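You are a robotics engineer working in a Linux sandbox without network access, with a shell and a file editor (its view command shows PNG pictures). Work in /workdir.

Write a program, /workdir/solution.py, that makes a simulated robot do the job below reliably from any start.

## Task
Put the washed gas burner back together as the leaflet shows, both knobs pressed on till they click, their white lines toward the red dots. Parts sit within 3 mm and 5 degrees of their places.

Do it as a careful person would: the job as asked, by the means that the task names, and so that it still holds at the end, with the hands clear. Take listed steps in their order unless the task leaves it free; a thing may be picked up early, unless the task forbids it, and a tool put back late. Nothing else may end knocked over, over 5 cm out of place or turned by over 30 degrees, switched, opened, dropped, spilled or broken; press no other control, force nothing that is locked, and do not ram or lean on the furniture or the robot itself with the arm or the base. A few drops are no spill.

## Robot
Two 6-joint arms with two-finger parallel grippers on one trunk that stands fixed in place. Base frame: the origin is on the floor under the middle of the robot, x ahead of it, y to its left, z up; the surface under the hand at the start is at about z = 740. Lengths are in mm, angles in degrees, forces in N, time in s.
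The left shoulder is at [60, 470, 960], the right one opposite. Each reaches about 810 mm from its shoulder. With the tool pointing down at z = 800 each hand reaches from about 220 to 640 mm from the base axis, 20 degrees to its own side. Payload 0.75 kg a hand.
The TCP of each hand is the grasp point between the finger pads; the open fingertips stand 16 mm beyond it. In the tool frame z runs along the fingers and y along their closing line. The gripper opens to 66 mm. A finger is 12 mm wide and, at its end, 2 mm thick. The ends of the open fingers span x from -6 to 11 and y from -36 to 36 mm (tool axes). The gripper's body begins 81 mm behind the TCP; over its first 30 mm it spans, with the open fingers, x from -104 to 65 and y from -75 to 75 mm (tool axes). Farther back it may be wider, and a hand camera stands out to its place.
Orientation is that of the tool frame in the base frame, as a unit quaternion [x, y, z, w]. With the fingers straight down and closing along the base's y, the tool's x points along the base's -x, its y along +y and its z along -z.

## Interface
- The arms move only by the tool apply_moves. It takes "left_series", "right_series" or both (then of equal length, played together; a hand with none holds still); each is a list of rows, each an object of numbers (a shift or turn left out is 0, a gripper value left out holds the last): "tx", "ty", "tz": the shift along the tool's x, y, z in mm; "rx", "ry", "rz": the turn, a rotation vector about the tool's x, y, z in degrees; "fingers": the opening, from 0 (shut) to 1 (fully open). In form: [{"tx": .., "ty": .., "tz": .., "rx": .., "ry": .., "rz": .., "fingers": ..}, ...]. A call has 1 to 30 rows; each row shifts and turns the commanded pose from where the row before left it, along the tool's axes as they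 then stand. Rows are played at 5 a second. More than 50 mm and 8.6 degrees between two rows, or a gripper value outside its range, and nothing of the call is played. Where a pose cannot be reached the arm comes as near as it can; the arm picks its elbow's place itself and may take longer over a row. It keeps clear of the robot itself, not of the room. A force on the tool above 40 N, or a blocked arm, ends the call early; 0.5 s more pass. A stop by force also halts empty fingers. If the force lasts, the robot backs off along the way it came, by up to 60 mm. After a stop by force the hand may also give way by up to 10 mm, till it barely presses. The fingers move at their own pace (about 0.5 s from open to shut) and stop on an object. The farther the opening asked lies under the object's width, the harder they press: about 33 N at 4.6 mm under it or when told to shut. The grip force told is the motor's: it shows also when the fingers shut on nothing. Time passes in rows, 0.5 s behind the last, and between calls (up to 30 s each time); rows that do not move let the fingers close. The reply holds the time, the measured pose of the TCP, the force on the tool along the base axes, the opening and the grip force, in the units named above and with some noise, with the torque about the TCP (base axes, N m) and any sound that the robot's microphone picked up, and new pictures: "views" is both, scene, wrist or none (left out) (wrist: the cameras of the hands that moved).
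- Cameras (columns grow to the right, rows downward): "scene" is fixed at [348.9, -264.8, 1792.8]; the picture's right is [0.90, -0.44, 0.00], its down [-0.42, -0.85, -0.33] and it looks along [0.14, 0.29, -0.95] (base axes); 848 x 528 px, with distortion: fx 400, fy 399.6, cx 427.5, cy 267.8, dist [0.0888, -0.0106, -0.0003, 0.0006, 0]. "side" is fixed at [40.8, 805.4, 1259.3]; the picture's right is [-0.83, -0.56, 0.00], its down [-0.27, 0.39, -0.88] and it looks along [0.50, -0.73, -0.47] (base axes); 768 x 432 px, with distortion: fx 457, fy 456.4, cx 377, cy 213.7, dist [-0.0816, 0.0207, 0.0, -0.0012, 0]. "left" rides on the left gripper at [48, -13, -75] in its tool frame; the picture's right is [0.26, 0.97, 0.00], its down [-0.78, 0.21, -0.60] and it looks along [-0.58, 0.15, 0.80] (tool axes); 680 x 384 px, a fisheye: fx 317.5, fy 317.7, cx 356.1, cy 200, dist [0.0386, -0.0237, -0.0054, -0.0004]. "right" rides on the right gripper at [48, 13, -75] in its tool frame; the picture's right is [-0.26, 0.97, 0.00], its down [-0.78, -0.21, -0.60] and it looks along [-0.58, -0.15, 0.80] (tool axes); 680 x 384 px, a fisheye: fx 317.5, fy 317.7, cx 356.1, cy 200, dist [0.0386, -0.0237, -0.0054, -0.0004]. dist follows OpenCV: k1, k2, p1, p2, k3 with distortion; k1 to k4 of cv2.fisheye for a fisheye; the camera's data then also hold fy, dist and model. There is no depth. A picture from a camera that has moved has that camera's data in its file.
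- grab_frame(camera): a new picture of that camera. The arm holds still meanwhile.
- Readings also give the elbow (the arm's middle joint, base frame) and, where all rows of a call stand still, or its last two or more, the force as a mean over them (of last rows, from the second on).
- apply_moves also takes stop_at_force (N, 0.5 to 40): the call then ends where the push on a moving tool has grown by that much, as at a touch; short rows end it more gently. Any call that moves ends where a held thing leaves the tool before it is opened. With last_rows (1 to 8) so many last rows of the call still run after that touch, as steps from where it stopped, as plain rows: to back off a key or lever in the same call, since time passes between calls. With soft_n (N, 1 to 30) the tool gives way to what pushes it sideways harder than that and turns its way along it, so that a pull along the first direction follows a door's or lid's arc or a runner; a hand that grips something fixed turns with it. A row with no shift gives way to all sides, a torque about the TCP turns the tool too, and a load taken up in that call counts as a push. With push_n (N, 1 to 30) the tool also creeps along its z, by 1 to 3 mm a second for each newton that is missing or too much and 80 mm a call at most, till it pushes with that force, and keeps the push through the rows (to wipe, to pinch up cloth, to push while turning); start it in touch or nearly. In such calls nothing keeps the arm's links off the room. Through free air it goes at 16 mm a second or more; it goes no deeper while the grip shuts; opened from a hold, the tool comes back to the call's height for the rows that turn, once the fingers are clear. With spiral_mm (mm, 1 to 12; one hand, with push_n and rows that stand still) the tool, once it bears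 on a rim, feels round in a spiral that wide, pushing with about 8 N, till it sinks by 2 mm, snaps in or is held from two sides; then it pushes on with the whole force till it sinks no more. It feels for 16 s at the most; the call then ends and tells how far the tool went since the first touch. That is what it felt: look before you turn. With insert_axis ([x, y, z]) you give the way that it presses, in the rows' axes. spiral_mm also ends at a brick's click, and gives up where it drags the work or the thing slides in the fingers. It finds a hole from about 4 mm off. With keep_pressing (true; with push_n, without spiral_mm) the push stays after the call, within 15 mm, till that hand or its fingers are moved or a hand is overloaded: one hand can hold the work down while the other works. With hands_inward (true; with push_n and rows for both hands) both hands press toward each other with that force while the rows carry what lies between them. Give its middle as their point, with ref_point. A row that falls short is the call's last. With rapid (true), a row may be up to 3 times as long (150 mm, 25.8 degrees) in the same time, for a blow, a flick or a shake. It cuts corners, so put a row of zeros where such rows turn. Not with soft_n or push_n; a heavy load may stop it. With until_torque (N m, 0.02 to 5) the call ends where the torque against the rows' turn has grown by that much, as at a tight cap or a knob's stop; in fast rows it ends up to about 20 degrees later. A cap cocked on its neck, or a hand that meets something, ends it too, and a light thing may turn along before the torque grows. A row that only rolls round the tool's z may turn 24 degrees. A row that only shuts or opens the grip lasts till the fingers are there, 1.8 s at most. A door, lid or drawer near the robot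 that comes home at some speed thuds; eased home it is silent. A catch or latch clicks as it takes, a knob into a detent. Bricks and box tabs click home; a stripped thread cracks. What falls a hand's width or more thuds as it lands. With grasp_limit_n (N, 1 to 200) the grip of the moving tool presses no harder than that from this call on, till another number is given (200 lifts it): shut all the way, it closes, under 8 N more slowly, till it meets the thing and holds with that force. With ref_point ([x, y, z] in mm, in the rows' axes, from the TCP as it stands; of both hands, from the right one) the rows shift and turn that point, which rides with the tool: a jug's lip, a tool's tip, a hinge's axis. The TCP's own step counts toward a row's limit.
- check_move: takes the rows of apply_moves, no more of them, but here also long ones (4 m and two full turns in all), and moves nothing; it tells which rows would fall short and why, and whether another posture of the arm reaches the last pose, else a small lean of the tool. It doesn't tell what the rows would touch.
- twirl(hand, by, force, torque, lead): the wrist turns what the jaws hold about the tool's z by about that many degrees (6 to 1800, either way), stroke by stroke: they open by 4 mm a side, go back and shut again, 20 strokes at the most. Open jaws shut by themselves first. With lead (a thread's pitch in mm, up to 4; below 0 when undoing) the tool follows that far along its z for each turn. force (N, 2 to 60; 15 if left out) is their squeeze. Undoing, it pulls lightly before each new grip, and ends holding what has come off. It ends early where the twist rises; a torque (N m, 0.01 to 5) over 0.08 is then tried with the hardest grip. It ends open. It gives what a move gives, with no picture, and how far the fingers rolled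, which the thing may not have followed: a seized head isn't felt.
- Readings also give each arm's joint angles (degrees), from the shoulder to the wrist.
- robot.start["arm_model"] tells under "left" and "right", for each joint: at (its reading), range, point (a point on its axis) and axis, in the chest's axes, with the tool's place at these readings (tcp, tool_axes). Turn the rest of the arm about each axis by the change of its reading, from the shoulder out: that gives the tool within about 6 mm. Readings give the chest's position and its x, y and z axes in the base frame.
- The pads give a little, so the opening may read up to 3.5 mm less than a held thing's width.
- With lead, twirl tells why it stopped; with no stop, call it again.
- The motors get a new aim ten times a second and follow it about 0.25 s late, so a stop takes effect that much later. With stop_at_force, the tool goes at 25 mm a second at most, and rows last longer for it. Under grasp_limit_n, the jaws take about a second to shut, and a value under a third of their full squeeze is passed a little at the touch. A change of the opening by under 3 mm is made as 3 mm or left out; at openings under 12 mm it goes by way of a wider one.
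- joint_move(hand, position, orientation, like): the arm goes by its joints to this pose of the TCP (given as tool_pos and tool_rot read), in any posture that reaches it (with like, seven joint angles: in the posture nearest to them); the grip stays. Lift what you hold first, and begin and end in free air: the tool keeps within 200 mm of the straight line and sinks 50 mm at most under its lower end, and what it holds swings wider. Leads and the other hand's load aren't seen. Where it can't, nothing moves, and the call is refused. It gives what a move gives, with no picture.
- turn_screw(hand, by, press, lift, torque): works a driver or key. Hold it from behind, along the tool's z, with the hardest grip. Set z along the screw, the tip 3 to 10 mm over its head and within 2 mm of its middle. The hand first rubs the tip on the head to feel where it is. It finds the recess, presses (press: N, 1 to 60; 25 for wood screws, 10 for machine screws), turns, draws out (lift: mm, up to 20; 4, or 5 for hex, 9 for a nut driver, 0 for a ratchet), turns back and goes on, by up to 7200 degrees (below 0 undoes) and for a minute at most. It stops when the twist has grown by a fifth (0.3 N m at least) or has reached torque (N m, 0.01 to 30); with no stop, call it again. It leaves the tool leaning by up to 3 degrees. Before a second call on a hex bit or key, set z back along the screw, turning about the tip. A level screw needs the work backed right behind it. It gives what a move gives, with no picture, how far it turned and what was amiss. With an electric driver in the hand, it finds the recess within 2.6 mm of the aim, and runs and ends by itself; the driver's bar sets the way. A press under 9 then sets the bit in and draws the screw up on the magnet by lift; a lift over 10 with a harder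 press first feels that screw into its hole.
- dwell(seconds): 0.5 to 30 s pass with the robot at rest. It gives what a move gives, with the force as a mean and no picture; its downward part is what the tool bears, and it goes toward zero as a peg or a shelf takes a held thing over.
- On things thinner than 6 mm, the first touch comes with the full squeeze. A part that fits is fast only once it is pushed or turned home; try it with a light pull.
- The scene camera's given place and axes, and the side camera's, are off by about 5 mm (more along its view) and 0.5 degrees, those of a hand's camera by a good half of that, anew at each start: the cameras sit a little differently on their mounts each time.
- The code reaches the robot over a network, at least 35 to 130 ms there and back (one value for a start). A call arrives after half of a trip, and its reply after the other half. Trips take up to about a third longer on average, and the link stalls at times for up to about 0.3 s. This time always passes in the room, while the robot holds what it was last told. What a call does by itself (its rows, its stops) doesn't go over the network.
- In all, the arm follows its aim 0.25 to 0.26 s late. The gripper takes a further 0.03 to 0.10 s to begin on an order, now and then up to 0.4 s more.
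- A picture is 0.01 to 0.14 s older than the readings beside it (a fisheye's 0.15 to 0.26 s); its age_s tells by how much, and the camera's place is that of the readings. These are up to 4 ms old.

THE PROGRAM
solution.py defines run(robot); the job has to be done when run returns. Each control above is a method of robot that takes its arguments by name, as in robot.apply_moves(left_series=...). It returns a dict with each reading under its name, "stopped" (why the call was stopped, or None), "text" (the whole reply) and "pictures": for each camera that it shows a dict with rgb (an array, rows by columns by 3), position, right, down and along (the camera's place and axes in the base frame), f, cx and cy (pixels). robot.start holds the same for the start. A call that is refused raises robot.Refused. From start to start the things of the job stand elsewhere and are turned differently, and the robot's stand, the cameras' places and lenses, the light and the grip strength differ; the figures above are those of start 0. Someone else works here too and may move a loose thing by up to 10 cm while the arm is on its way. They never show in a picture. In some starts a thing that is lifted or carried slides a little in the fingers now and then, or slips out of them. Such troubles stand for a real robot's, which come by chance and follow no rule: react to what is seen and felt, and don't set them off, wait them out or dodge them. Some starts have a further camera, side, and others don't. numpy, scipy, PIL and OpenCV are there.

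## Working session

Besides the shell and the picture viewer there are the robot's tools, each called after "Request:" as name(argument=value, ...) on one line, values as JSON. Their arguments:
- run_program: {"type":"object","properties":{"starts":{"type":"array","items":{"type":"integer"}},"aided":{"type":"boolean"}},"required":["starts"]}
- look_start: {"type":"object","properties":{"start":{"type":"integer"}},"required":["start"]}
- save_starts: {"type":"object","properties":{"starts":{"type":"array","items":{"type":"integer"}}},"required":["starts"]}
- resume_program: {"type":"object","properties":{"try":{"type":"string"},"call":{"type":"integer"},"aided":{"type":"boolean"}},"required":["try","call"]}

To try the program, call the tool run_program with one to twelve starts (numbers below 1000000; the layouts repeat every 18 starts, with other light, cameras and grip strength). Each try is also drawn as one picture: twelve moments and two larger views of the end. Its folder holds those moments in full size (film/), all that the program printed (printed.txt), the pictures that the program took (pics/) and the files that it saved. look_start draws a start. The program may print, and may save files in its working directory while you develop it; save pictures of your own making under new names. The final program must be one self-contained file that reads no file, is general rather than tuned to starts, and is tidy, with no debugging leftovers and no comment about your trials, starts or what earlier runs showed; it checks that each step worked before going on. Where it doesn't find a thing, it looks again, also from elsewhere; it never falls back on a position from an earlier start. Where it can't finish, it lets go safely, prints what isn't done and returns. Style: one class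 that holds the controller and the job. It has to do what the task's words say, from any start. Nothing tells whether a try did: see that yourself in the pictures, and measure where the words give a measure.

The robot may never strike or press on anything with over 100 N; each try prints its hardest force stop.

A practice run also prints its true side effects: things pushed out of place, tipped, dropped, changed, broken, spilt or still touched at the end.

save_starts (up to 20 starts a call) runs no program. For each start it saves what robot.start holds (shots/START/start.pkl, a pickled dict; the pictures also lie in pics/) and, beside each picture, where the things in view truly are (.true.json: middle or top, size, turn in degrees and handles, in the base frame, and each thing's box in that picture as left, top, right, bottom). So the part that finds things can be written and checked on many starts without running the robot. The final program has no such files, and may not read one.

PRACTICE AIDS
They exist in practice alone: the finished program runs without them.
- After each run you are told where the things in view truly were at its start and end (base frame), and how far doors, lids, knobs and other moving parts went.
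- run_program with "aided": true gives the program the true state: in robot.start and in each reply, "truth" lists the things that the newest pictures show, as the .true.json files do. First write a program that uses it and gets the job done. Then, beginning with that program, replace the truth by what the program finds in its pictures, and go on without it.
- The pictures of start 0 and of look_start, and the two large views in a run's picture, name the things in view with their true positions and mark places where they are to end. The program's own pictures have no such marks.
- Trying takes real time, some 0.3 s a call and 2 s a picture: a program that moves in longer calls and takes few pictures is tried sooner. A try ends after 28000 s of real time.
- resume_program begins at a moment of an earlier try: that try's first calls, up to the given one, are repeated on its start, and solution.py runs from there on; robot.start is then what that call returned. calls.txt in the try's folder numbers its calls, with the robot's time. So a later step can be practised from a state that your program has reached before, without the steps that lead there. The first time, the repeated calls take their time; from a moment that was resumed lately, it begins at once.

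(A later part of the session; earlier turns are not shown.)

```bash
cd /workdir; ls; wc -l src/*
```

```text
dev
pics
runs
shots
solution.py
src
src_v5
src_v6
start0
v
  190 src/a_geometry.py
  191 src/b_shapes.py
  308 src/c_vision.py
  889 src/d_job.py
    2 src/e_run.py
 1580 total
```

```bash
cd /workdir; sed -n 1,520p src/d_job.py
```

```text
# -------------------------------------------------------------------------------------------- job

ROW = ('tx', 'ty', 'tz', 'rx', 'ry', 'rz')
FULL_OPENING = 66.0
DOWN = np.array([0, 0, -1.0])
STRIDE = 3.0           # one step of a slow approach
HOVER = 16             # the gap under a part at the last look before it goes in
REGRASP = 4.0          # what one more grasp costs in a plan
MEETING = shift(380, 0, 1070)   # where a part goes from hand to hand
STANDOFF = 80          # how far from their grasps the hands start and end that
SIDES = {'left': 1, 'right': -1}
PARKED = {'left': shift(290, 620, 1010) @ pointing(30, 0),
          'right': shift(290, -620, 1010) @ pointing(-30, 0)}

# What is calibrated: for each arm six joint offsets and the twist of its camera, then the base.
ARM_SIGMAS = [1, 1, 1, 3, 3, 3, 2.5, 2.5, 4, 0.35, 0.35, 0.35]
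BASE_SIGMAS = [25, 25, 0.7, 5]
VIEW_SIGMAS = [0.3, 0.3, 0.3, 0.08, 0.08, 0.08]   # what is left unexplained in each picture

BODY_POINTS = cloud(BASE_BODY + GAS_INLET, 10)
BASE_POINTS = np.vstack([cloud(BASE, 5), BODY_POINTS[BODY_POINTS[:, 2] > -45]])
RIM_POINTS, HOLDER_POINTS = cloud(TRAY_RIM, 4), cloud(HOLDER)
LEAFLET_POINTS, STAND_POINTS = cloud(LEAFLET, 20), cloud(ROBOT_STAND, 20)

# The leaflet's order: each kind of part with its seat in the base's axes.
STEPS = [(BOWL, np.eye(4)), *((TUBE, at) for at in NOZZLES), (HEAD, shift(0, 0, 12)),
         (RING, shift(0, 0, 47.3)), (CROWN, shift(0, 0, 47.3)), (CAP, shift(0, 0, 66)),
         *((PRONG, at) for at in SOCKETS), *((KNOB, at) for at in SPINDLES)]

# Each kind, how many there are, and the tray (left or right) about which they are sought first.
STOCK = [(BOWL, 1, 0), (HEAD, 1, 0), (TUBE, 2, 0), (KNOB, 2, 0),
         (RING, 1, 1), (PRONG, 4, 1), (CROWN, 1, 1), (CAP, 1, 1)]


class Setback(Exception):
    """A step did not work out."""


class BurnerJob:
    """Calibrates both arms on the burner's base, then fits the parts one by one."""

    def __init__(self, robot):
        self.robot = robot
        self.arms = [self._new_arm(name, first) for name, first in (('left', 0), ('right', 12))]
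        self.state = np.r_[np.zeros(24), 500, 0, PLATE, 0]
        self.cov = np.diag(np.array(2 * ARM_SIGMAS + BASE_SIGMAS, float) ** 2)
        self.prior, self.views = None, []
        self.scene_fix = np.eye(4)
        self.trays, self.leaflet = [], None
        self.parts, self.pass_tables = [], {}
        self.clicked = False

    def _new_arm(self, name, first):
        start = self.robot.start
        arm = Record(name=name, joint_slots=np.s_[first:first + 6],
                     camera_slots=np.s_[first + 6:first + 12], bias=np.zeros(6), held=None,
                     adrift=False)
        self._read(arm, start)
        arm.command = arm.joints
        arm.mount = between(forward(name, arm.joints), camera_pose(start['pictures'][name]))
        return arm

    # ---------------------------------------------------------------------------------- the robot

    @staticmethod
    def _read(arm, reply):
        """Takes over the readings; the joint angles are sharpened by the tool's finer one."""
        arm.angles = list(reply[arm.name + '_joint angles'])
        joints = np.delete(arm.angles, 2) * JOINT_SIGNS[arm.name]
        rates = jacobian(arm.name, joints)
        miss = reply[arm.name + '_tool_pos'] - forward(arm.name, joints)[:3, 3]
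        arm.joints = joints + rates.T @ np.linalg.solve(rates @ rates.T + 6 * np.eye(3), miss)
        arm.opening = reply[arm.name + '_opening']
        arm.push = reply[arm.name + '_contact_force'][2]

    def _tool(self, arm, joints=None):
        joints = arm.joints if joints is None else joints
        return forward(arm.name, joints + self.state[arm.joint_slots])

    def _joints(self, arm, tool):
        return backward(arm.name, tool) - self.state[arm.joint_slots]

    def _mount(self, arm):
        return arm.mount @ twist(self.state[arm.camera_slots])

    def _miss(self, arm, goal, point):
        """How far a point that rides with the tool is from where the tool's goal puts it."""
        return (goal - self._tool(arm))[:3] @ np.r_[point, 1]

    def _play(self, arm, commands, opening=None, rest=1):
        """Sends the arm through these joint commands and minds what it holds."""
        chain = [arm.command]
        for command in commands:
            step = untwist(between(*forward(arm.name, np.array([chain[-1], command]))))
            pieces = int(max(np.linalg.norm(step[:3]) / 46, np.linalg.norm(step[3:]) / 8)) + 1
            chain += list(np.linspace(chain[-1], command, pieces + 1)[1:])
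        poses = forward(arm.name, np.array(chain + [chain[-1]] * rest))
        rows = [dict(zip(ROW, step)) for step in untwist(between(poses[:-1], poses[1:])).tolist()]
        if opening is not None:
            rows[len(commands) // 3]['fingers'] = float(np.clip(opening / FULL_OPENING, 0, 1))
        for first in range(0, len(rows), 30):
            try:
                reply = self.robot.apply_moves(**{arm.name + '_series': rows[first:first + 30]})
            except self.robot.Refused as refusal:
                arm.command, arm.adrift = arm.joints, True
                raise Setback(f'a move of the {arm.name} arm was refused ({refusal})') from None
            self._read(arm, reply)
            self.clicked |= 'snap' in reply['text']
            halted = reply['stopped'] or 'out of reach' in reply['text']
            arm.command, arm.adrift = arm.joints if halted else chain[-1], arm.adrift or halted
            self._mind_load(arm, reply)
            if halted:
                short = untwist(between(forward(arm.name, arm.joints), poses[-1]))
                if reply['stopped'] or (np.abs(short) > (25, 25, 25, 6, 6, 6)).any():
                    raise Setback(f'the {arm.name} arm was halted ({reply["stopped"] or "reach"})')
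                break

    def _mind_load(self, arm, reply):
        part = arm.held
        if part:
            part.pose = self._tool(arm) @ part.grip
            if arm.opening < 0.4 * part.hold.width or 'left the tool' in (reply['stopped'] or ''):
                arm.held, part.dropped = None, True
                part.pose = self._grounded(part.kind, part.pose)
                raise Setback(f'the {part.kind.name} slipped out of the hand')

    def _follow(self, arm, path, opening=None):
        """Moves along a path of joint angles, each command led ahead by the joint's lag.

        What is left of the lag at the end goes into the arm's bias for the next moves.
        """
        path = np.vstack([arm.joints, path])
        steps = untwist(between(*(forward(arm.name, ends) for ends in (path[:-1], path[1:]))))
        length = np.r_[0, np.cumsum(np.maximum(np.linalg.norm(steps[:, :3], axis=1) / 36,
                                               np.linalg.norm(steps[:, 3:], axis=1) / 7) + 1e-9)]
        eased = 1 - np.cos(np.linspace(0, np.pi, int(1.57 * length[-1] + 0.8) + 2))
        path = np.array([np.interp(eased / 2 * length[-1], length, q) for q in path.T]).T
        sags, plays = lags(arm.name, path)
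        lead, way, turned_at, commands = arm.command - path[0] - sags[0], np.zeros(6), path[0], []
        for k in range(1, len(path)):
            ahead = path[min(k + 2, len(path) - 1)] - path[k - 1]
            turning = (np.abs(ahead) > 0.025) & (np.sign(ahead) != way)
            turned_at = np.where(turning, path[k - 1], turned_at)
            way = np.where(turning, np.sign(ahead), way)
            lead = np.where(way, arm.bias + way * plays[k], lead)
            commands += [path[n] + sags[n] + lead for n in range(k - (k == 1), k + 1)]
        self._play(arm, commands, opening)
        say('   move', arm.name, len(commands), 'miss', (self._tool(arm) - self._tool(arm, path[-1]))[:3, 3], 'dq', arm.joints - path[-1], 'mid', arm.bias)  #D
        if arm.adrift:
            self._command(arm, commands[-1])
        else:
            slid = (arm.joints - turned_at) * way > 0.3
            arm.bias = arm.bias + 0.4 * slid * np.clip(path[-1] - arm.joints, -0.6, 0.6)

    def _command(self, arm, joints):
        """Sets the command outright, which makes it known exactly again."""
        goal = forward(arm.name, joints)
        spin = Rotation.from_matrix(goal[:3, :3]).as_quat()
        try:
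            reply = self.robot.joint_move(hand=arm.name, position=goal[:3, 3].tolist(),
                                          orientation=spin.tolist(), like=arm.angles)
        except self.robot.Refused:
            return
        self._read(arm, reply)
        arm.command, arm.adrift = arm.joints if reply['stopped'] else joints, False
        self._mind_load(arm, reply)

    def _straight(self, arm, start, goal):
        """Joint angles along the straight way between two tool poses."""
        step = untwist(between(start, goal))
        return self._joints(arm, start @ twist(np.linspace(0, 1, 9)[1:, None] * step))

    def _move(self, arm, goal):
        self._follow(arm, self._straight(arm, self._tool(arm), goal))

    def _creep(self, arm, goal, point, way, force=None):
        """Moves a point that rides with the tool along a line to its goal, in corrected steps.

        It gives up where something holds it back. Given a force for each distance from the goal,
        it goes on till it presses that hard or clicks. Returns the way that the point took.
        """
        tool, misses, stalled = self._tool(arm), [self._miss(arm, goal, point)], 0.0
        sag, play = lags(arm.name, arm.joints)
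        pace = self._joints(arm, shift(STRIDE * way) @ tool) - arm.joints
        sense = np.sign(pace) * (np.abs(pace) > 0.04) * (0, 1, 1, 0, 0, 0)
        loose = sense * (arm.joints + sag + arm.bias - arm.command) + 0.75 * play
        command, self.clicked = arm.command + sense * np.maximum(loose, 0), False
        for _ in range(50):
            ahead = misses[-1] @ way
            if self.clicked or ahead < (-10 if force else 0.9):
                break
            stride = STRIDE if force else np.clip(ahead, 1.5, STRIDE)
            step = stride * way + 0.45 * (misses[-1] - ahead * way) * (stalled < 6)
            command = backward(arm.name, shift(step) @ forward(arm.name, command))
            self._play(arm, [command], rest=0)
            misses.append(self._miss(arm, goal, point))
            stalled = max(stalled + stride - 1.5 * (ahead - misses[-1] @ way), 0)
            say('   creep', -misses[-1], 'stalled', float(stalled), 'push', arm.push)  #D
            limit = force(misses[-1] @ way) if force else 7
            if stalled > 6 + 1.5 * limit or stalled > 2 and arm.push > limit:
                break
        return -np.array(misses)

    def _raised(self, arm, tool, height):
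        """The tool pose lifted to a height, and drawn in as far as its reach then asks."""
        lifted = shift(0, 0, max(height - tool[2, 3], 0)) @ tool
        wrist = lifted[:3, 3] - HAND_LENGTH * lifted[:3, 2] - SHOULDERS[arm.name]
        excess = np.hypot(*wrist[:2]) - np.sqrt(max(597 ** 2 - wrist[2] ** 2, 0))
        return shift(*-unit(wrist[:2]) * max(excess, 0), 0) @ lifted

    def _travel(self, arm, goal, opening=None):
        """Goes up, across and down to a tool pose, high enough to clear everything."""
        start, points = self._tool(arm), self._obstacles(arm.held)
        load = arm.held and (arm.held.grip, arm.held.kind.low, arm.held.kind.high)
        wide = max(arm.opening, opening or 0)
        best = None
        for lift in (0, 25, 50, 80, 120, 170):
            height = max(start[2, 3], goal[2, 3]) + lift
            up, over = self._raised(arm, start, height), self._raised(arm, goal, height)
            across = np.linspace(self._joints(arm, up), self._joints(arm, over), 24)
            tools = self._tool(arm, across)
            gap = np.minimum(clearance(tools, points, 0, wide, load), self._headroom(tools, wide))
            if best is None or gap.min() > best + 3:
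                best = gap.min()
                path = [self._straight(arm, start, up), across, self._straight(arm, over, goal)]
            if best > 25:
                break
        self._follow(arm, np.clip(np.vstack(path), LOWEST_JOINTS - 4, HIGHEST_JOINTS + 2), opening)

    def _park(self, *arms):
        """Takes the arms out of the way."""
        for arm in arms:
            goal = PARKED[arm.name]
            if np.linalg.norm((forward(arm.name, arm.joints) - goal)[:3, 3]) > 40:
                arm.adrift = arm.adrift or not arm.held
                self._travel(arm, self._tool(arm, backward(arm.name, goal)),
                             None if arm.held else FULL_OPENING)

    def _other(self, arm):
        return self.arms[arm is self.arms[0]]

    # ----------------------------------------------------------------------------------- the room

    @property
    def base(self):
        return shift(self.state[24:27]) @ turn('z', self.state[27])

    @property
    def holders(self):
        return [part.home for part in self.parts if part.kind is PRONG]

    def _floor(self, points):
        """The height of what lies under each point: the plate, a tray or the table."""
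        heights = np.full(points.shape[:-1], TABLE)
        for pose, mesh, top in [*((tray, TRAY[0], TRAY_FLOOR) for tray in self.trays),
                                (self.base, BASE_BODY[0], PLATE)]:
            own = apply(np.linalg.inv(pose), points)[..., :2]
            inside = (own > mesh.points.min(0)[:2]) & (own < mesh.points.max(0)[:2])
            heights[inside.all(-1)] = top
        return heights + self.state[26] - PLATE

    def _grounded(self, kind, pose):
        """The pose moved up or down till the part rests on what lies under it."""
        points = apply(pose, kind.skin.data)
        return shift(0, 0, self._floor(points.mean(0)[None])[0] - points[:, 2].min()) @ pose

    def _headroom(self, tools, opening):
        """How far the hand stays above the floor; the fingertips may come 8 mm closer."""
        corners = apply(tools, hand_corners(opening))
        heights = corners[..., 2] - self._floor(corners)
        heights[:, -4:] += 8 * (heights[:, -4:] > 0.8)
        return heights.min(1)

    def _obstacles(self, part=None, pose=None):
        """Points on all that is in the way but the part and, at a pose, what seats it there."""
        others = [other for other in self.parts if other is not part]
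        seats = np.vstack([apply(self.base, BASE_POINTS),
                           *(apply(holder, HOLDER_POINTS) for holder in self.holders),
                           *(apply(other.pose, other.kind.points) for other in others
                             if other.seat is not None)])
        if pose is not None:
            gaps, _ = part.kind.skin.query(apply(np.linalg.inv(pose), seats), distance_upper_bound=6)
            seats = seats[gaps > 5]
        clouds = [STAND_POINTS, seats, *(apply(tray, RIM_POINTS) for tray in self.trays),
                  *(apply(other.pose, other.kind.points) for other in others if other.seat is None)]
        if self.leaflet is not None:
            clouds.append(apply(self.leaflet, LEAFLET_POINTS))
        return np.vstack(clouds)

    def _screens(self, thing=None):
        """The shapes that may hide a thing, or the base if no thing is named."""
        screens = [(part.kind.shape[:1], part.pose) for part in self.parts
                   if part is not thing and not part.dropped]
        if thing is not None:
            screens += [(BASE_BODY + BASE[:5], self.base), *((HOLDER, at) for at in self.holders)]
        return screens

    # ------------------------------------------------------------------------------------ looking

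    def _look(self, arm):
        shot = self.robot.grab_frame(camera=arm.name)['pictures'][arm.name]
        picture = develop(shot, self._tool(arm) @ self._mount(arm))
        mask_fingers(picture, self._mount(arm), arm.opening)
        picture.arm, picture.joints = arm, arm.joints
        return picture

    def _overview(self):
        self._park(*self.arms)
        shot = self.robot.grab_frame(camera='scene')['pictures']['scene']
        return develop(shot, self.scene_fix @ camera_pose(shot))

    def _viewpoints(self, arm, target, distance, margin=22, aim=0):
        """Tool poses from which the hand's camera faces a point, and how awkward each is."""
        turns = np.array([pointing(yaw, lean) for yaw in range(0, 360, 20)
                          for lean in (-35, -20, -5, 10, 25, 40)])
        sights = (turns @ self._mount(arm) @ turn('x', aim))[:, :3]
        tools = shift(target - distance * sights[..., 2] - sights[..., 3]) @ turns
        costs = strain(self._joints(arm, tools))
        gaps = np.minimum(clearance(tools, self._obstacles(), 0, FULL_OPENING),
                          self._headroom(tools, FULL_OPENING))
        return tools, np.where(gaps > margin, costs, np.inf)

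    def _look_down(self, pose, distance, sight=(0, 0, 1)):
        """A picture of a place, taken by the hand that best looks along a way given in its axes."""
        choices = []
        for arm in self.arms:
            tools, costs = self._viewpoints(arm, pose[:3, 3], distance, aim=18)
            sights = (between(pose, tools) @ self._mount(arm) @ turn('x', 18))[:, :3, 2]
            costs += 4 * np.linalg.norm(np.abs(sights) - sight, axis=1)
            costs += np.abs(self._joints(arm, tools) - arm.joints)[:, 5] / 150
            costs += np.linalg.norm(pose[:3, 3] - SHOULDERS[arm.name]) / 50
            choices.append((np.inf if arm.held else costs.min(), arm, tools[costs.argmin()]))
        cost, arm, tool = min(choices, key=lambda choice: choice[0])
        if cost == np.inf:
            return None
        self._park(self._other(arm))
        self._travel(arm, tool, FULL_OPENING)
        return self._look(arm)

    def _base_views(self, arm, joints):
        """The base's pose in a camera's axes, and how it changes with the calibrated values."""
        states = self.state + 1e-3 * np.vstack([np.zeros(28), np.eye(28)])
        cameras = (forward(arm.name, joints + states[:, arm.joint_slots]) @ arm.mount
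                   @ twist(states[:, arm.camera_slots]))
        views = between(cameras, shift(states[:, 24:27]) @ turn('z', states[:, 27]))
        return views[0], untwist(between(views[0], views[1:])).T / 1e-3

    def _measure_base(self, picture, search=0):
        """Measures the base in a hand's picture and refines the calibration with it.

        Returns the base's pose as this picture shows it, or None where it does not show it.
        """
        view, rates = self._base_views(picture.arm, picture.joints)
        noise = spread(VIEW_SIGMAS, np.linalg.inv(view))
        cov, start, screens = rates @ self.cov @ rates.T + noise, None, self._screens()
        if search:
            stances = shift(0, 0, self.state[26]) @ turn('z', self.state[27] + np.arange(-9, 10, 3))
            places = scan(picture, BASE, stances, self.state[24:26], (search, search), 4, 1)
            if not places:
                return None
            start = match_marks(picture, BASE, self.base, cov, places[0][1], screens)
        result = fit(picture, BASE, self.base, cov, start, screens, (3, 2, 1.5))
        say('base', picture.arm.name, result.quality, result.count, untwist(between(self.base, result.pose)))  #D
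        if result.quality < 0.5 or result.count < (120 if search else 25):
            return None
        soften = np.linalg.inv(np.eye(6) + result.info @ noise)
        seen = between(picture.pose, result.pose)
        self.views.append(Record(arm=picture.arm, joints=picture.joints, seen=seen,
                                 info=soften @ result.info, pull=soften @ result.pull))
        self._adjust()
        picture.pose = self._tool(picture.arm, picture.joints) @ self._mount(picture.arm)
        return picture.pose @ seen

    def _adjust(self):
        """Solves for the calibration that best explains all views of the base."""
        first, weight = self.prior
        for _ in range(3):
            info, pull = weight.copy(), weight @ (first - self.state)
            for view in self.views:
                expected, rates = self._base_views(view.arm, view.joints)
                info += rates.T @ view.info @ rates
                pull += rates.T @ (view.info @ untwist(between(expected, view.seen)) + view.pull)
            step = np.linalg.solve(info, pull)
            self.state = self.state + step
            if np.abs(step).max() < 0.3:
                break
        self.cov = np.linalg.inv(info)

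    def _calibrate(self, arm):
        """Looks at the base from well-spread orientations of the hand."""
        self._park(self._other(arm))
        used, good = [], 0
        for attempt in range(14):
            target = apply(self.base, np.array([(-55., 0, 0)]))[0]
            distance = (200, 250)[attempt % 2] if good else 270
            tools, costs = self._viewpoints(arm, target, distance, 25 if good > 1 else 45)
            if used:
                apart = [np.linalg.norm(untwist(between(tool, tools))[:, 3:], axis=1) for tool in used]
                costs -= np.minimum(np.min(apart, 0), 90) / 15
            if costs.min() < np.inf:
                used.append(tools[costs.argmin()])
                self._travel(arm, used[-1], FULL_OPENING)
                good += self._measure_base(self._look(arm), 70 if good < 4 else 0) is not None
            if good == 7:
                return
        raise Setback(f'the {arm.name} camera does not find the base')

    def _measure(self, part, picture, least=0.5):
        """Refines a resting part's pose with a picture. Returns whether the picture shows it."""
        cov = part.cov + spread([1.5, 1.5, 0.5, 0.2, 0.2, 1])
        result = hunt(picture, part.kind.shape, part.pose, cov, self._screens(part))
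        say('measure', part.kind.name, result.quality, result.count, result.pose[:3, 3], heading(result.pose), float(tilt(result.pose)), (result.pose - part.pose)[:3, 3])  #D
        if result.quality < least or result.count < 20:
            return False
        spin = 0 if part.kind in KEYED else heading(between(part.pose, result.pose))
        part.pose, part.cov = result.pose @ turn('z', -spin), result.cov
        return True

    def _measure_held(self, arm, picture):
        """Measures how the part sits in the hand; it is taken to have slid only where that shows."""
        part = arm.held
        part.pose, screens = self._tool(arm) @ part.grip, self._screens(part)
        pad, sway = np.linalg.inv(part.grip) @ PAD, 6 if part.kind in (BOWL, RING) else 1.5
        part.cov = spread([1, 0.7, 1, sway / 2, 1.5, sway / 2], pad)
        best = fit(picture, part.kind.shape, part.pose, part.cov, None, screens)
        steady = best.quality  #D
        for scale in (1, 2.5):
            cov = spread([2 * scale, 0.8, 2 * scale, sway, 6 * scale, sway], pad)
            cov += spread([0, 0, 3 * scale, 0, 0, 0], np.linalg.inv(part.pose))
            slid = hunt(picture, part.kind.shape, part.pose, cov, screens)
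            if slid.quality > best.quality + 0.1 * scale and slid.count > 0.6 * best.count:
                best = slid
            if best.quality > 0.65:
                break
        say('held', steady, best.quality, best.count, untwist(between(part.pose, best.pose)), 'opening', arm.opening)  #D
        if best.quality > 0.5 and best.count > 20:
            spin = 0 if part.kind in KEYED else heading(between(part.pose, best.pose))
            part.pose, part.cov = best.pose @ turn('z', -spin), best.cov
            part.grip = between(self._tool(arm), part.pose)

    def _measure_placed(self, part, seat, picture):
        """Measures a part that was let go on its seat. Returns whether the picture shows it."""
        kind = part.kind
        self._measure_base(picture)
        place, screens = self.base @ seat, self._screens(part)
        if kind not in KEYED:
            place = place @ turn('z', heading(between(place, part.pose)))
        part.pose, part.cov = place @ shift(0, 0, 3), spread([4, 4, 5, 5, 5, 5])
        best = fit(picture, kind.shape, place, spread([1, 1, 0.7, 1, 1, 2]), None, screens)
        steady = best.quality  #D
        astray = hunt(picture, kind.shape, part.pose, part.cov, screens)
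        if astray.quality > best.quality + 0.15 and astray.count > 0.6 * best.count:
            best = astray
        say('placed', kind.name, steady, best.quality, best.count, untwist(between(place, best.pose)))  #D
        shown = best.quality > 0.55 and best.count > 20
        if shown:
            part.pose = best.pose
        return shown

    def _sits(self, part, seat):
        """Whether the part, as last measured, is down on its seat: one that is cocked stands proud."""
        off, points = between(self.base @ seat, part.pose), part.kind.points
        rise = (apply(off, points) - points)[:, 2].max()
        say('sits', float(rise), off[:3, 3], float(tilt(off)), heading(off))  #D
        return (rise < 3.5 and np.hypot(*off[:2, 3]) < 6 and tilt(off) < 6
                and (part.kind not in KEYED or abs(heading(off)) < 4.5))

    # ------------------------------------------------------------------------------------ finding

    def _find_base(self, picture):
        stances = shift(0, 0, PLATE) @ turn('z', np.arange(-20, 21, 5))
        _, pose = scan(picture, BASE, stances, (500, 0), (220, 280), 4, 1)[0]
        pose = fit(picture, BASE, pose, spread([5, 5, 0.01, 0.01, 0.01, 4]), reaches=(3, 2, 1.5)).pose
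        self.state[24:] = *pose[:3, 3], heading(pose)
        self.prior = self.state.copy(), np.linalg.inv(self.cov)

    def _find_fixtures(self, picture):
        x, y = self.state[24:26]
        stances = shift(0, 0, TABLE) @ turn('z', np.arange(-15, 16, 3))
        self.trays = []
        for side in (1, -1):
            _, pose = scan(picture, TRAY, stances, (x - 20, y + side * 310), (130, 120), 5, 1)[0]
            self.trays.append(fit(picture, TRAY, pose, spread([8, 8, 0.1, 0.1, 0.1, 2]),
                                  others=[(BASE_BODY, self.base)]).pose)
        stances = shift(0, 0, TABLE + 2) @ turn('z', np.arange(-24, 25, 3))
        merit, pose = scan(picture, LEAFLET, stances, (x + 230, y), (80, 200), 8, 1)[0]
        self.leaflet = pose if merit > 0.4 else shift(x + 190, y, TABLE)

    def _sightings(self, part, picture, centre, extent, count):
        """Likely poses of a part within a rectangle, best first; known things are passed over."""
        kind, places = part.kind, []
        for level in (TRAY_FLOOR, PLATE)[:1 + part.dropped]:
            for shape, stances in ((kind.marks, kind.upright), (kind.shape, kind.fallen)):
                if stances is kind.upright or part.dropped:
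                    found = scan(picture, shape, shift(0, 0, level) @ stances, centre, extent, 3, 9)
                    places += [(merit, level, pose) for merit, pose in found]
        poses = [self._grounded(kind, pose)
                 for _, level, pose in sorted(places, key=lambda place: -place[0])
                 if abs(self._floor(apply(pose, kind.middle))[0] - level) < 10
                 and self._vacant(part, pose)]
        return poses[:count]

    def _vacant(self, part, pose):
        """Whether a part could be at a pose, as nothing else is known to be there."""
        middle = apply(pose, part.kind.middle)
        taken = [(apply(self.base, GAS_INLET[0].points.mean(0)[None]), 45),
                 *((apply(other.pose, other.kind.middle), 15)
                   for other in self.parts if other is not part and other.known)]
        return all(np.linalg.norm((middle - at)[0, :2]) > room for at, room in taken)

    def _survey(self, picture):
        """Takes a first guess at each part's place from the scene camera."""
        for kind, count, tray in STOCK:
            centre = self.trays[tray][:2, 3] + (50, 0)
            for _ in range(count):
                part = Record(kind=kind, seat=None, known=True, dropped=False, touched=False, clicked=False,
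                              spurned=np.zeros((2, kind.grasps[..., 0, 0].size)))
                poses = self._sightings(part, picture, centre, (230, 200), 1)
                self._suppose(part, poses[0] if poses else self.trays[tray])
                part.home = part.pose
```

```bash
cd /workdir; sed -n 520,900p src/d_job.py; cat src/e_run.py
```

```text
                part.home = part.pose
                self.parts.append(part)

    @staticmethod
    def _suppose(part, pose):
        """Gives a part a rough pose. A prong hangs a little to its arm's side in a holder."""
        if part.dropped:
            part.pose, part.cov = pose, spread([4, 4, 4, 5, 5, 8])
        elif part.kind is PRONG:
            part.pose, part.cov = pose @ shift(0, 0, 0.4) @ turn('y', -2.3), spread([5, 5, 0.7, 1, 1, 8])
        else:
            part.pose, part.cov = pose, spread([5, 5, 0.7, 0.3, 0.3, 8])

    def _take_stock(self, picture, centre, wanted):
        """Measures the tray and the loose parts about a place, and seeks those that have gone."""
        nearest = int(np.argmin([np.linalg.norm(tray[:2, 3] - centre) for tray in self.trays]))
        for sigma in (10, 45):
            cov = spread([sigma, sigma, 0.3, 0.1, 0.1, 1.5])
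            result = hunt(picture, TRAY, self.trays[nearest], cov, self._screens(TRAY))
            say('tray', result.quality, result.count, (result.pose - self.trays[nearest])[:2, 3])  #D
            if result.quality > 0.6 + sigma / 200 and result.count > 70:
                self.trays[nearest] = result.pose
                break
        near = [part for part in self.parts if part.seat is None and part is not wanted
                and np.linalg.norm(part.pose[:2, 3] - centre) < 110]
        near = [wanted, *(part for part in near if self._in_view(part, picture))]
        for part in near:
            part.known = not part.dropped and self._measure(part, picture)
        for part in near:
            before = part.pose, part.cov
            for pose in [] if part.known else self._sightings(part, picture, centre, (130, 130), 4):
                self._suppose(part, pose)
                part.known = self._measure(part, picture, 0.68) and self._vacant(part, part.pose)
                if part.known:
                    break
                part.pose, part.cov = before
            part.dropped &= not part.known
            if part.known and not part.touched:
                part.home = self._grounded(part.kind, upright(part.pose))

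    def _in_view(self, part, picture):
        """Whether the picture would show enough of a part at its pose to measure it."""
        points = outline(picture, part.kind.shape, part.pose, 3, self._screens(part)).points
        uv = project(picture, apply(between(picture.pose, part.pose), points))
        return pixel(picture.free, uv).sum() > 28

    def _places(self, part):
        """Where to look for a part: where it was, where the scene camera suggests, then all over."""
        yield part.pose
        centre = self.state[24:26]
        for _ in range(2):
            yield from self._sightings(part, self._overview(), centre, (300, 560), 3)
            part.dropped = True
        for y, x in product((150, 300, 450, 0, -150, -300, -450), (340, 500, 660)):
            yield self._grounded(part.kind, shift(x, centre[1] + y, 0))

    def _locate(self, part):
        """Finds a part with a hand's camera, and measures it and what stands around it."""
        kind = part.kind
        for pose in self._places(part):
            for _ in range(2):
                spot = upright(pose @ shift(kind.middle[0]))
                sight = (0.45, 0.55, 0.7) if kind is PRONG and not part.dropped else (0, 0, 1)
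                picture = self._look_down(spot, 160 + 0.6 * (kind.high - kind.low).max(), sight)
                if picture is None:
                    break
                self._take_stock(picture, spot[:2, 3], part)
                if not part.known:
                    break
                if np.linalg.norm((part.pose - pose)[:2, 3]) < 45:
                    return
                pose = part.pose
        raise Setback(f'the {kind.name} is nowhere to be seen')

    # ----------------------------------------------------------------------------------- planning

    def _handling(self, part, grasps, pose, lift):
        """For each arm, the cost of each grasp of a part at a pose from which it is lifted."""
        kind, points = part.kind, self._obstacles(part, pose)
        points = points[np.linalg.norm(points - pose[:3, 3], axis=1) < 280]
        tools = pose @ grasps
        backs = shift([[(0, 0, -hold.approach)] for hold in kind.holds])
        stages = np.array([tools, tools @ backs, shift(0, 0, lift) @ tools])
        costs = np.array([strain(self._joints(arm, stages)).max(0) for arm in self.arms])
        costs += (tilt(tools @ turn('x', 180)) / 50) ** 2
        for row, hold in enumerate(kind.holds):
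            which = costs[:, row].min(0) < np.inf
            if which.any():
                gaps = np.min([clearance(stage[row, which], points, hold.width, hold.opening)
                               for stage in stages]
                              + [self._headroom(tools[row, which], hold.opening) + 3], 0)
                costs[:, row, which] += np.where(
                    gaps > 0.5, 4 * ramp(gaps, 16, 2.5) ** 2 + 20 * ramp(gaps, 2.5, 0.5), np.inf)
        return costs

    @staticmethod
    def _standoff(arm, tools):
        return shift(0, SIDES[arm.name] * 60, 0) @ tools @ shift(0, 0, -STANDOFF)

    def _pass_table(self, kind):
        """For each left and right grasp, the cost of holding a part with both, and its pose then."""
        if kind.name not in self.pass_tables:
            grasps = kind.grasps.reshape(-1, 4, 4)
            poses = np.tile(MEETING, (1500, 1, 1))
            poses[:, :3, :3] = Rotation.random(len(poses), random_state=0).as_matrix()
            poses = poses @ shift(-kind.middle[0])
            left, right = (np.array([self._meeting_strain(arm, poses @ grasp) for grasp in grasps])
                           for arm in self.arms)
            best = np.array([(row + right).argmin(1) for row in left])
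            costs = np.take_along_axis(left, best, 1) + np.take_along_axis(right, best.T, 1).T
            gaps = np.zeros(costs.shape)
            for k, grasp in enumerate(grasps):
                hold = kind.holds[k // len(kind.spins)]
                hand = apply(grasp, hand_points(hold.width + 6))
                others = np.flatnonzero((costs[k] < np.inf) | (costs[:, k] < np.inf))
                rows = others // len(kind.spins)
                for width, opening in {(other.width, other.opening) for other in kind.holds}:
                    some = others[[kind.holds[row].width == width for row in rows]]
                    if len(some):
                        gaps[k, some] = np.min([
                            clearance(grasps[some] @ shift(0, 0, -back), hand, width, opening)
                            for back in (0, 40)], 0)
            gaps = np.minimum(gaps, gaps.T)
            costs += np.where(gaps > 6, 4 * ramp(gaps, 25, 6) ** 2, np.inf)
            self.pass_tables[kind.name] = costs + REGRASP, poses, best
        return self.pass_tables[kind.name]

    def _meeting_strain(self, arm, tools):
        """How awkward it is to hold a part for the other hand; each has to keep to its side."""
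        costs = np.full(len(tools), np.inf, np.float32)
        fair = (tools[:, 1, 2] * SIDES[arm.name] < -0.35) & (tools[:, 2, 2] < 0.2)
        stages = np.array([tools[fair], self._standoff(arm, tools[fair])])
        costs[fair] = strain(self._joints(arm, stages)).max(0) / 2
        return costs

    def _plan(self, part, seat):
        """The next move on the cheapest way to the seat: to pick, to pass or to put the part."""
        kind, grasps = part.kind, part.kind.grasps.copy()
        holder = next((k for k, arm in enumerate(self.arms) if arm.held is part), None)
        if holder is not None:
            row, column = divmod(part.grasp, len(kind.spins))
            grasps[row] = kind.spins @ np.linalg.inv(part.grip @ kind.spins[column])
        stations = [(seat, kind.entry)]
        tables = [self._handling(part, grasps, seat, kind.entry + HOVER)]
        tolls, risks = (np.repeat(column, len(kind.spins))
                        for column in zip(*((hold.toll, hold.risk) for hold in kind.holds)))
        tolls, risks = tolls + part.spurned, risks + part.spurned
        if holder is None:
            picking = self._handling(part, grasps, part.pose, 35).reshape(2, -1) + risks
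        for effort in range(3):
            if effort == 1 and kind is not PRONG:
                turns = range(0, 360, 45) if kind in KEYED else (0,)
                stations += [(part.home @ turn('z', angle), 0) for angle in turns]
                tables += [self._handling(part, grasps, pose, HOVER) for pose, _ in stations[1:]]
            putting = np.array(tables)
            if kind not in KEYED:
                putting[...] = putting.min(3, keepdims=True)
            putting = putting.reshape(len(tables), 2, -1)
            passing = self._pass_table(kind)[0] if effort == 2 else np.full((1, 1), np.inf)
            onward = putting[0] + tolls
            for _ in range(3):
                taking = onward + risks
                resting = [(table.reshape(2, -1) + taking).min() + REGRASP for table in tables[1:]]
                passes = np.array([passing + taking[1], passing.T + taking[0]])
                options = np.array([putting[0] + tolls, *map(np.add, putting[1:], resting),
                                    np.broadcast_to(passes.min(2), onward.shape)])
                onward = options.min(0)
            cost = (picking + onward).min() if holder is None else onward[holder, part.grasp]
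            if cost < (9 if effort == 0 or kind is PRONG else np.inf):
                break
        if cost == np.inf:
            raise Setback(f'no grasp takes the {kind.name} to its place')
        if holder is None:
            hand, grasp = np.unravel_index((picking + onward).argmin(), onward.shape)
            return Record(act=self._pick, arm=self.arms[hand], grasp=grasp, cost=cost)
        arm, choice = self.arms[holder], options[:, holder, part.grasp].argmin()
        if choice == len(stations):
            grasp = passes[holder, part.grasp].argmin()
            _, poses, best = self._pass_table(kind)
            pose = poses[best[(part.grasp, grasp) if holder == 0 else (grasp, part.grasp)]]
            return Record(act=self._pass, arm=self._other(arm), grasp=grasp, pose=pose, cost=cost)
        pose, entry = stations[choice]
        if kind not in KEYED:
            pose = pose @ kind.spins[tables[choice][holder, row].argmin()] @ kind.spins[column].T
        return Record(act=self._set_down if choice else self._put, arm=arm, grasp=part.grasp,
                      pose=pose, cost=cost)

    def _spurn(self, part, move):
        """Makes the grasp of a move that went wrong, and those like it, dearer in later plans."""
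        grasps = part.kind.grasps.reshape(-1, 4, 4)
        apart = untwist(between(grasps[move.grasp], grasps)) / (15, 15, 15, 25, 25, 25)
        part.spurned[int(move.arm is self.arms[1])] += 4 * np.exp(-np.sum(apart ** 2, 1))

    def _choose(self, kind, seat):
        """The loose part of a kind that is the easiest to bring to a seat."""
        def cost(part):
            try:
                return self._plan(part, self.base @ seat).cost
            except Setback:
                return np.inf

        loose = [part for part in self.parts if part.kind is kind and part.seat is None]
        loose = [part for part in loose if part.touched] or loose
        return min(loose, key=cost) if len(loose) > 1 else loose[0]

    # ----------------------------------------------------------------------------------- handling

    def _close_on(self, arm, part, grasp):
        """Brings the open fingers from before a part to one of its grasps and shuts them."""
        kind = part.kind
        hold = kind.holds[grasp // len(kind.spins)]
        goal = part.pose @ kind.grasps.reshape(-1, 4, 4)[grasp]
        self._move(arm, shift(0, 0, 2) @ goal @ shift(0, 0, 10 - hold.approach))
        closed = np.linalg.norm(self._creep(arm, goal, PAD[:3, 3], goal[:3, 2])[-1]) < 4.5
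        if closed:
            self._play(arm, [], 0, rest=3)
            closed = max(hold.width - 4.5, 0.4 * hold.width) < arm.opening < hold.width + 2.5
            say('closed', arm.opening, hold.width)  #D
        if not closed:
            self._withdraw(arm, hold, hold.approach)
            raise Setback(f'the fingers did not close on the {kind.name}')
        slip = untwist(between(self._tool(arm), goal)) * (1, 0, 1, 0, 1, 0)
        part.grip = twist(slip) @ between(goal, part.pose)
        part.grasp, part.hold, part.touched, arm.held = grasp, hold, True, part

    def _withdraw(self, arm, hold, distance):
        """Eases off, opens the fingers and draws them straight back."""
        self._play(arm, [arm.joints + lags(arm.name, arm.joints)[0] + arm.bias])
        arm.held = None
        self._play(arm, [], hold.opening, rest=2)
        self._move(arm, self._tool(arm) @ shift(0, 0, -distance))

    def _pick(self, part, move):
        arm, kind = move.arm, part.kind
        row, column = divmod(move.grasp, len(kind.spins))
        hold, before = kind.holds[row], part.pose
        self._park(self._other(arm))
        goal = part.pose @ kind.grasps[row, column] @ shift(0, 0, -hold.approach)
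        self._travel(arm, goal, hold.opening)
        if not self._measure(part, self._look(arm)) or np.linalg.norm((part.pose - before)[:3, 3]) > 6:
            raise Setback(f'the {kind.name} is no longer where it was')
        self._close_on(arm, part, move.grasp)
        start = self._tool(arm)
        if kind is PRONG or part.pose[2, 3] > PLATE - 10:
            self._creep(arm, shift(0, 0, 18) @ start, part.grip[:3, 3], -DOWN)
        self._move(arm, shift(0, 0, 35) @ start)
        self._measure_held(arm, self._look(arm))

    def _pass(self, part, move):
        taker, giver, kind = move.arm, self._other(move.arm), part.kind
        self._travel(giver, move.pose @ np.linalg.inv(part.grip))
        self._measure_held(giver, self._look(giver))
        row, column = divmod(move.grasp, len(kind.spins))
        goal, hold = part.pose @ kind.grasps[row, column], part.hold
        self._travel(taker, self._standoff(taker, goal), kind.holds[row].opening)
        leaver = taker
        try:
            self._move(taker, goal @ shift(0, 0, -STANDOFF))
            part.pose = self._tool(giver) @ part.grip
            self._close_on(taker, part, move.grasp)
            giver.held, leaver = None, giver
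            self._withdraw(giver, hold, STANDOFF)
        finally:
            self._move(leaver, shift(0, SIDES[leaver.name] * 60, 0) @ self._tool(leaver) @ shift(0, 0, -10))
            self._park(leaver)
        self._measure_held(taker, self._look(taker))

    def _set_down(self, part, move):
        """Stands the part on the spot that it came from."""
        arm = move.arm
        self._travel(arm, shift(0, 0, HOVER) @ move.pose @ np.linalg.inv(part.grip))
        self._measure_held(arm, self._look(arm))
        self._creep(arm, move.pose @ np.linalg.inv(part.grip), part.grip[:3, 3], DOWN, lambda _: 5)
        self._withdraw(arm, part.hold, part.hold.approach)
        self._suppose(part, self._grounded(part.kind, upright(part.pose)))
        self._locate(part)

    def _put(self, part, move):
        """Lowers the part into its seat; where it bears on a rim, lifts it and tries close by."""
        arm, kind, planned = move.arm, part.kind, part.grip
        seat, above, misses = between(self.base, move.pose), shift(0, 0, kind.entry + HOVER), []

        def force(height):
            if height > kind.guided:
                return 5.5
            return 30 if kind is KNOB else 10 if height > 2 else 5.5

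        self._travel(arm, above @ move.pose @ np.linalg.inv(part.grip))
        for _ in range(10):
            place = self._sight(arm) @ seat
            if tilt(between(planned, part.grip)) > 7:
                return
            doubt = 2 * place[:2, :3] @ part.cov[:3, :3] @ place[:2, :3].T + np.eye(2)
            aim = likeliest(doubt, misses)
            goal = shift(*aim, 0) @ place @ np.linalg.inv(part.grip)
            self._move(arm, above @ goal)
            track = self._creep(arm, goal, part.grip[:3, 3], DOWN, force)
            say('inserted', len(misses), aim, untwist(between(place, part.pose)), self.clicked)  #D
            part.clicked = self.clicked
            if part.clicked if kind is KNOB else track[-1, 2] < 3.5:
                self._sight(arm)
                if part.clicked or self._sits(part, seat):
                    self._withdraw(arm, part.hold, part.hold.approach)
                    if self._measure_placed(part, seat, self._look(arm)) and self._sits(part, seat):
                        part.seat = seat
                        return
                    raise Setback(f'the {kind.name} is not seen on its seat')
            misses.append(aim + track[np.argmax(track[:, 2] < track[-1, 2] + 2), :2])
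            self._move(arm, above @ shift(0, 0, -track[-1, 2]) @ self._tool(arm))
        raise Setback(f'the {kind.name} does not go in')

    def _sight(self, arm):
        """Measures the base and the held part in one picture. Returns the base's pose in it."""
        picture = self._look(arm)
        base = self._measure_base(picture)
        self._measure_held(arm, picture)
        return self.base if base is None else base

    # -------------------------------------------------------------------------------- the whole job

    def _prepare(self):
        """Finds everything with the scene camera, then calibrates both arms on the base."""
        picture = self._overview()
        self._find_base(picture)
        self._find_fixtures(picture)
        self._survey(picture)
        seen = self.base
        for arm in self.arms[::-1]:
            self._calibrate(arm)
        say('state', self.state)  #D
        fix = self.scene_fix = self.base @ np.linalg.inv(seen)
        self.trays, self.leaflet = [fix @ pose for pose in self.trays], fix @ self.leaflet
        for part in self.parts:
            part.pose, part.home = fix @ part.pose, fix @ part.home

    def _fit_part(self, kind, seat):
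        """Brings a part of a kind to a seat, and starts afresh after each setback."""
        for attempts_left in range(7, -1, -1):
            part, move = next((arm.held for arm in self.arms if arm.held), None), None
            try:
                if part is None:
                    part = self._choose(kind, seat)
                    self._locate(part)
                    if part.touched and (part.clicked or kind is not KNOB) and self._sits(part, seat):
                        part.seat = seat
                        return
                for _ in range(12):
                    move = self._plan(part, self.base @ seat)
                    say('MOVE', kind.name, move.act.__name__, move.arm.name, move.cost, move.grasp, tilt(kind.grasps.reshape(-1, 4, 4)[move.grasp] @ turn('x', 180)), 'q', move.arm.joints)  #D
                    move.act(part, move)
                    if part.seat is not None:
                        return
                raise Setback(f'the {kind.name} keeps shifting in the hand')
            except Setback as setback:
                say('SETBACK', setback)  #D
                if not attempts_left:
                    raise
                if move is not None:
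                    self._spurn(part, move)

    def run(self):
        self._prepare()
        checkpoint(self, 'prepared')  #D
        self.assemble()

    def assemble(self, first=0):
        for number, (kind, seat) in list(enumerate(STEPS))[first:]:
            self._fit_part(kind, seat)
            checkpoint(self, number)  #D
        self._park(*self.arms)
def run(robot):
    BurnerJob(robot).run()
```

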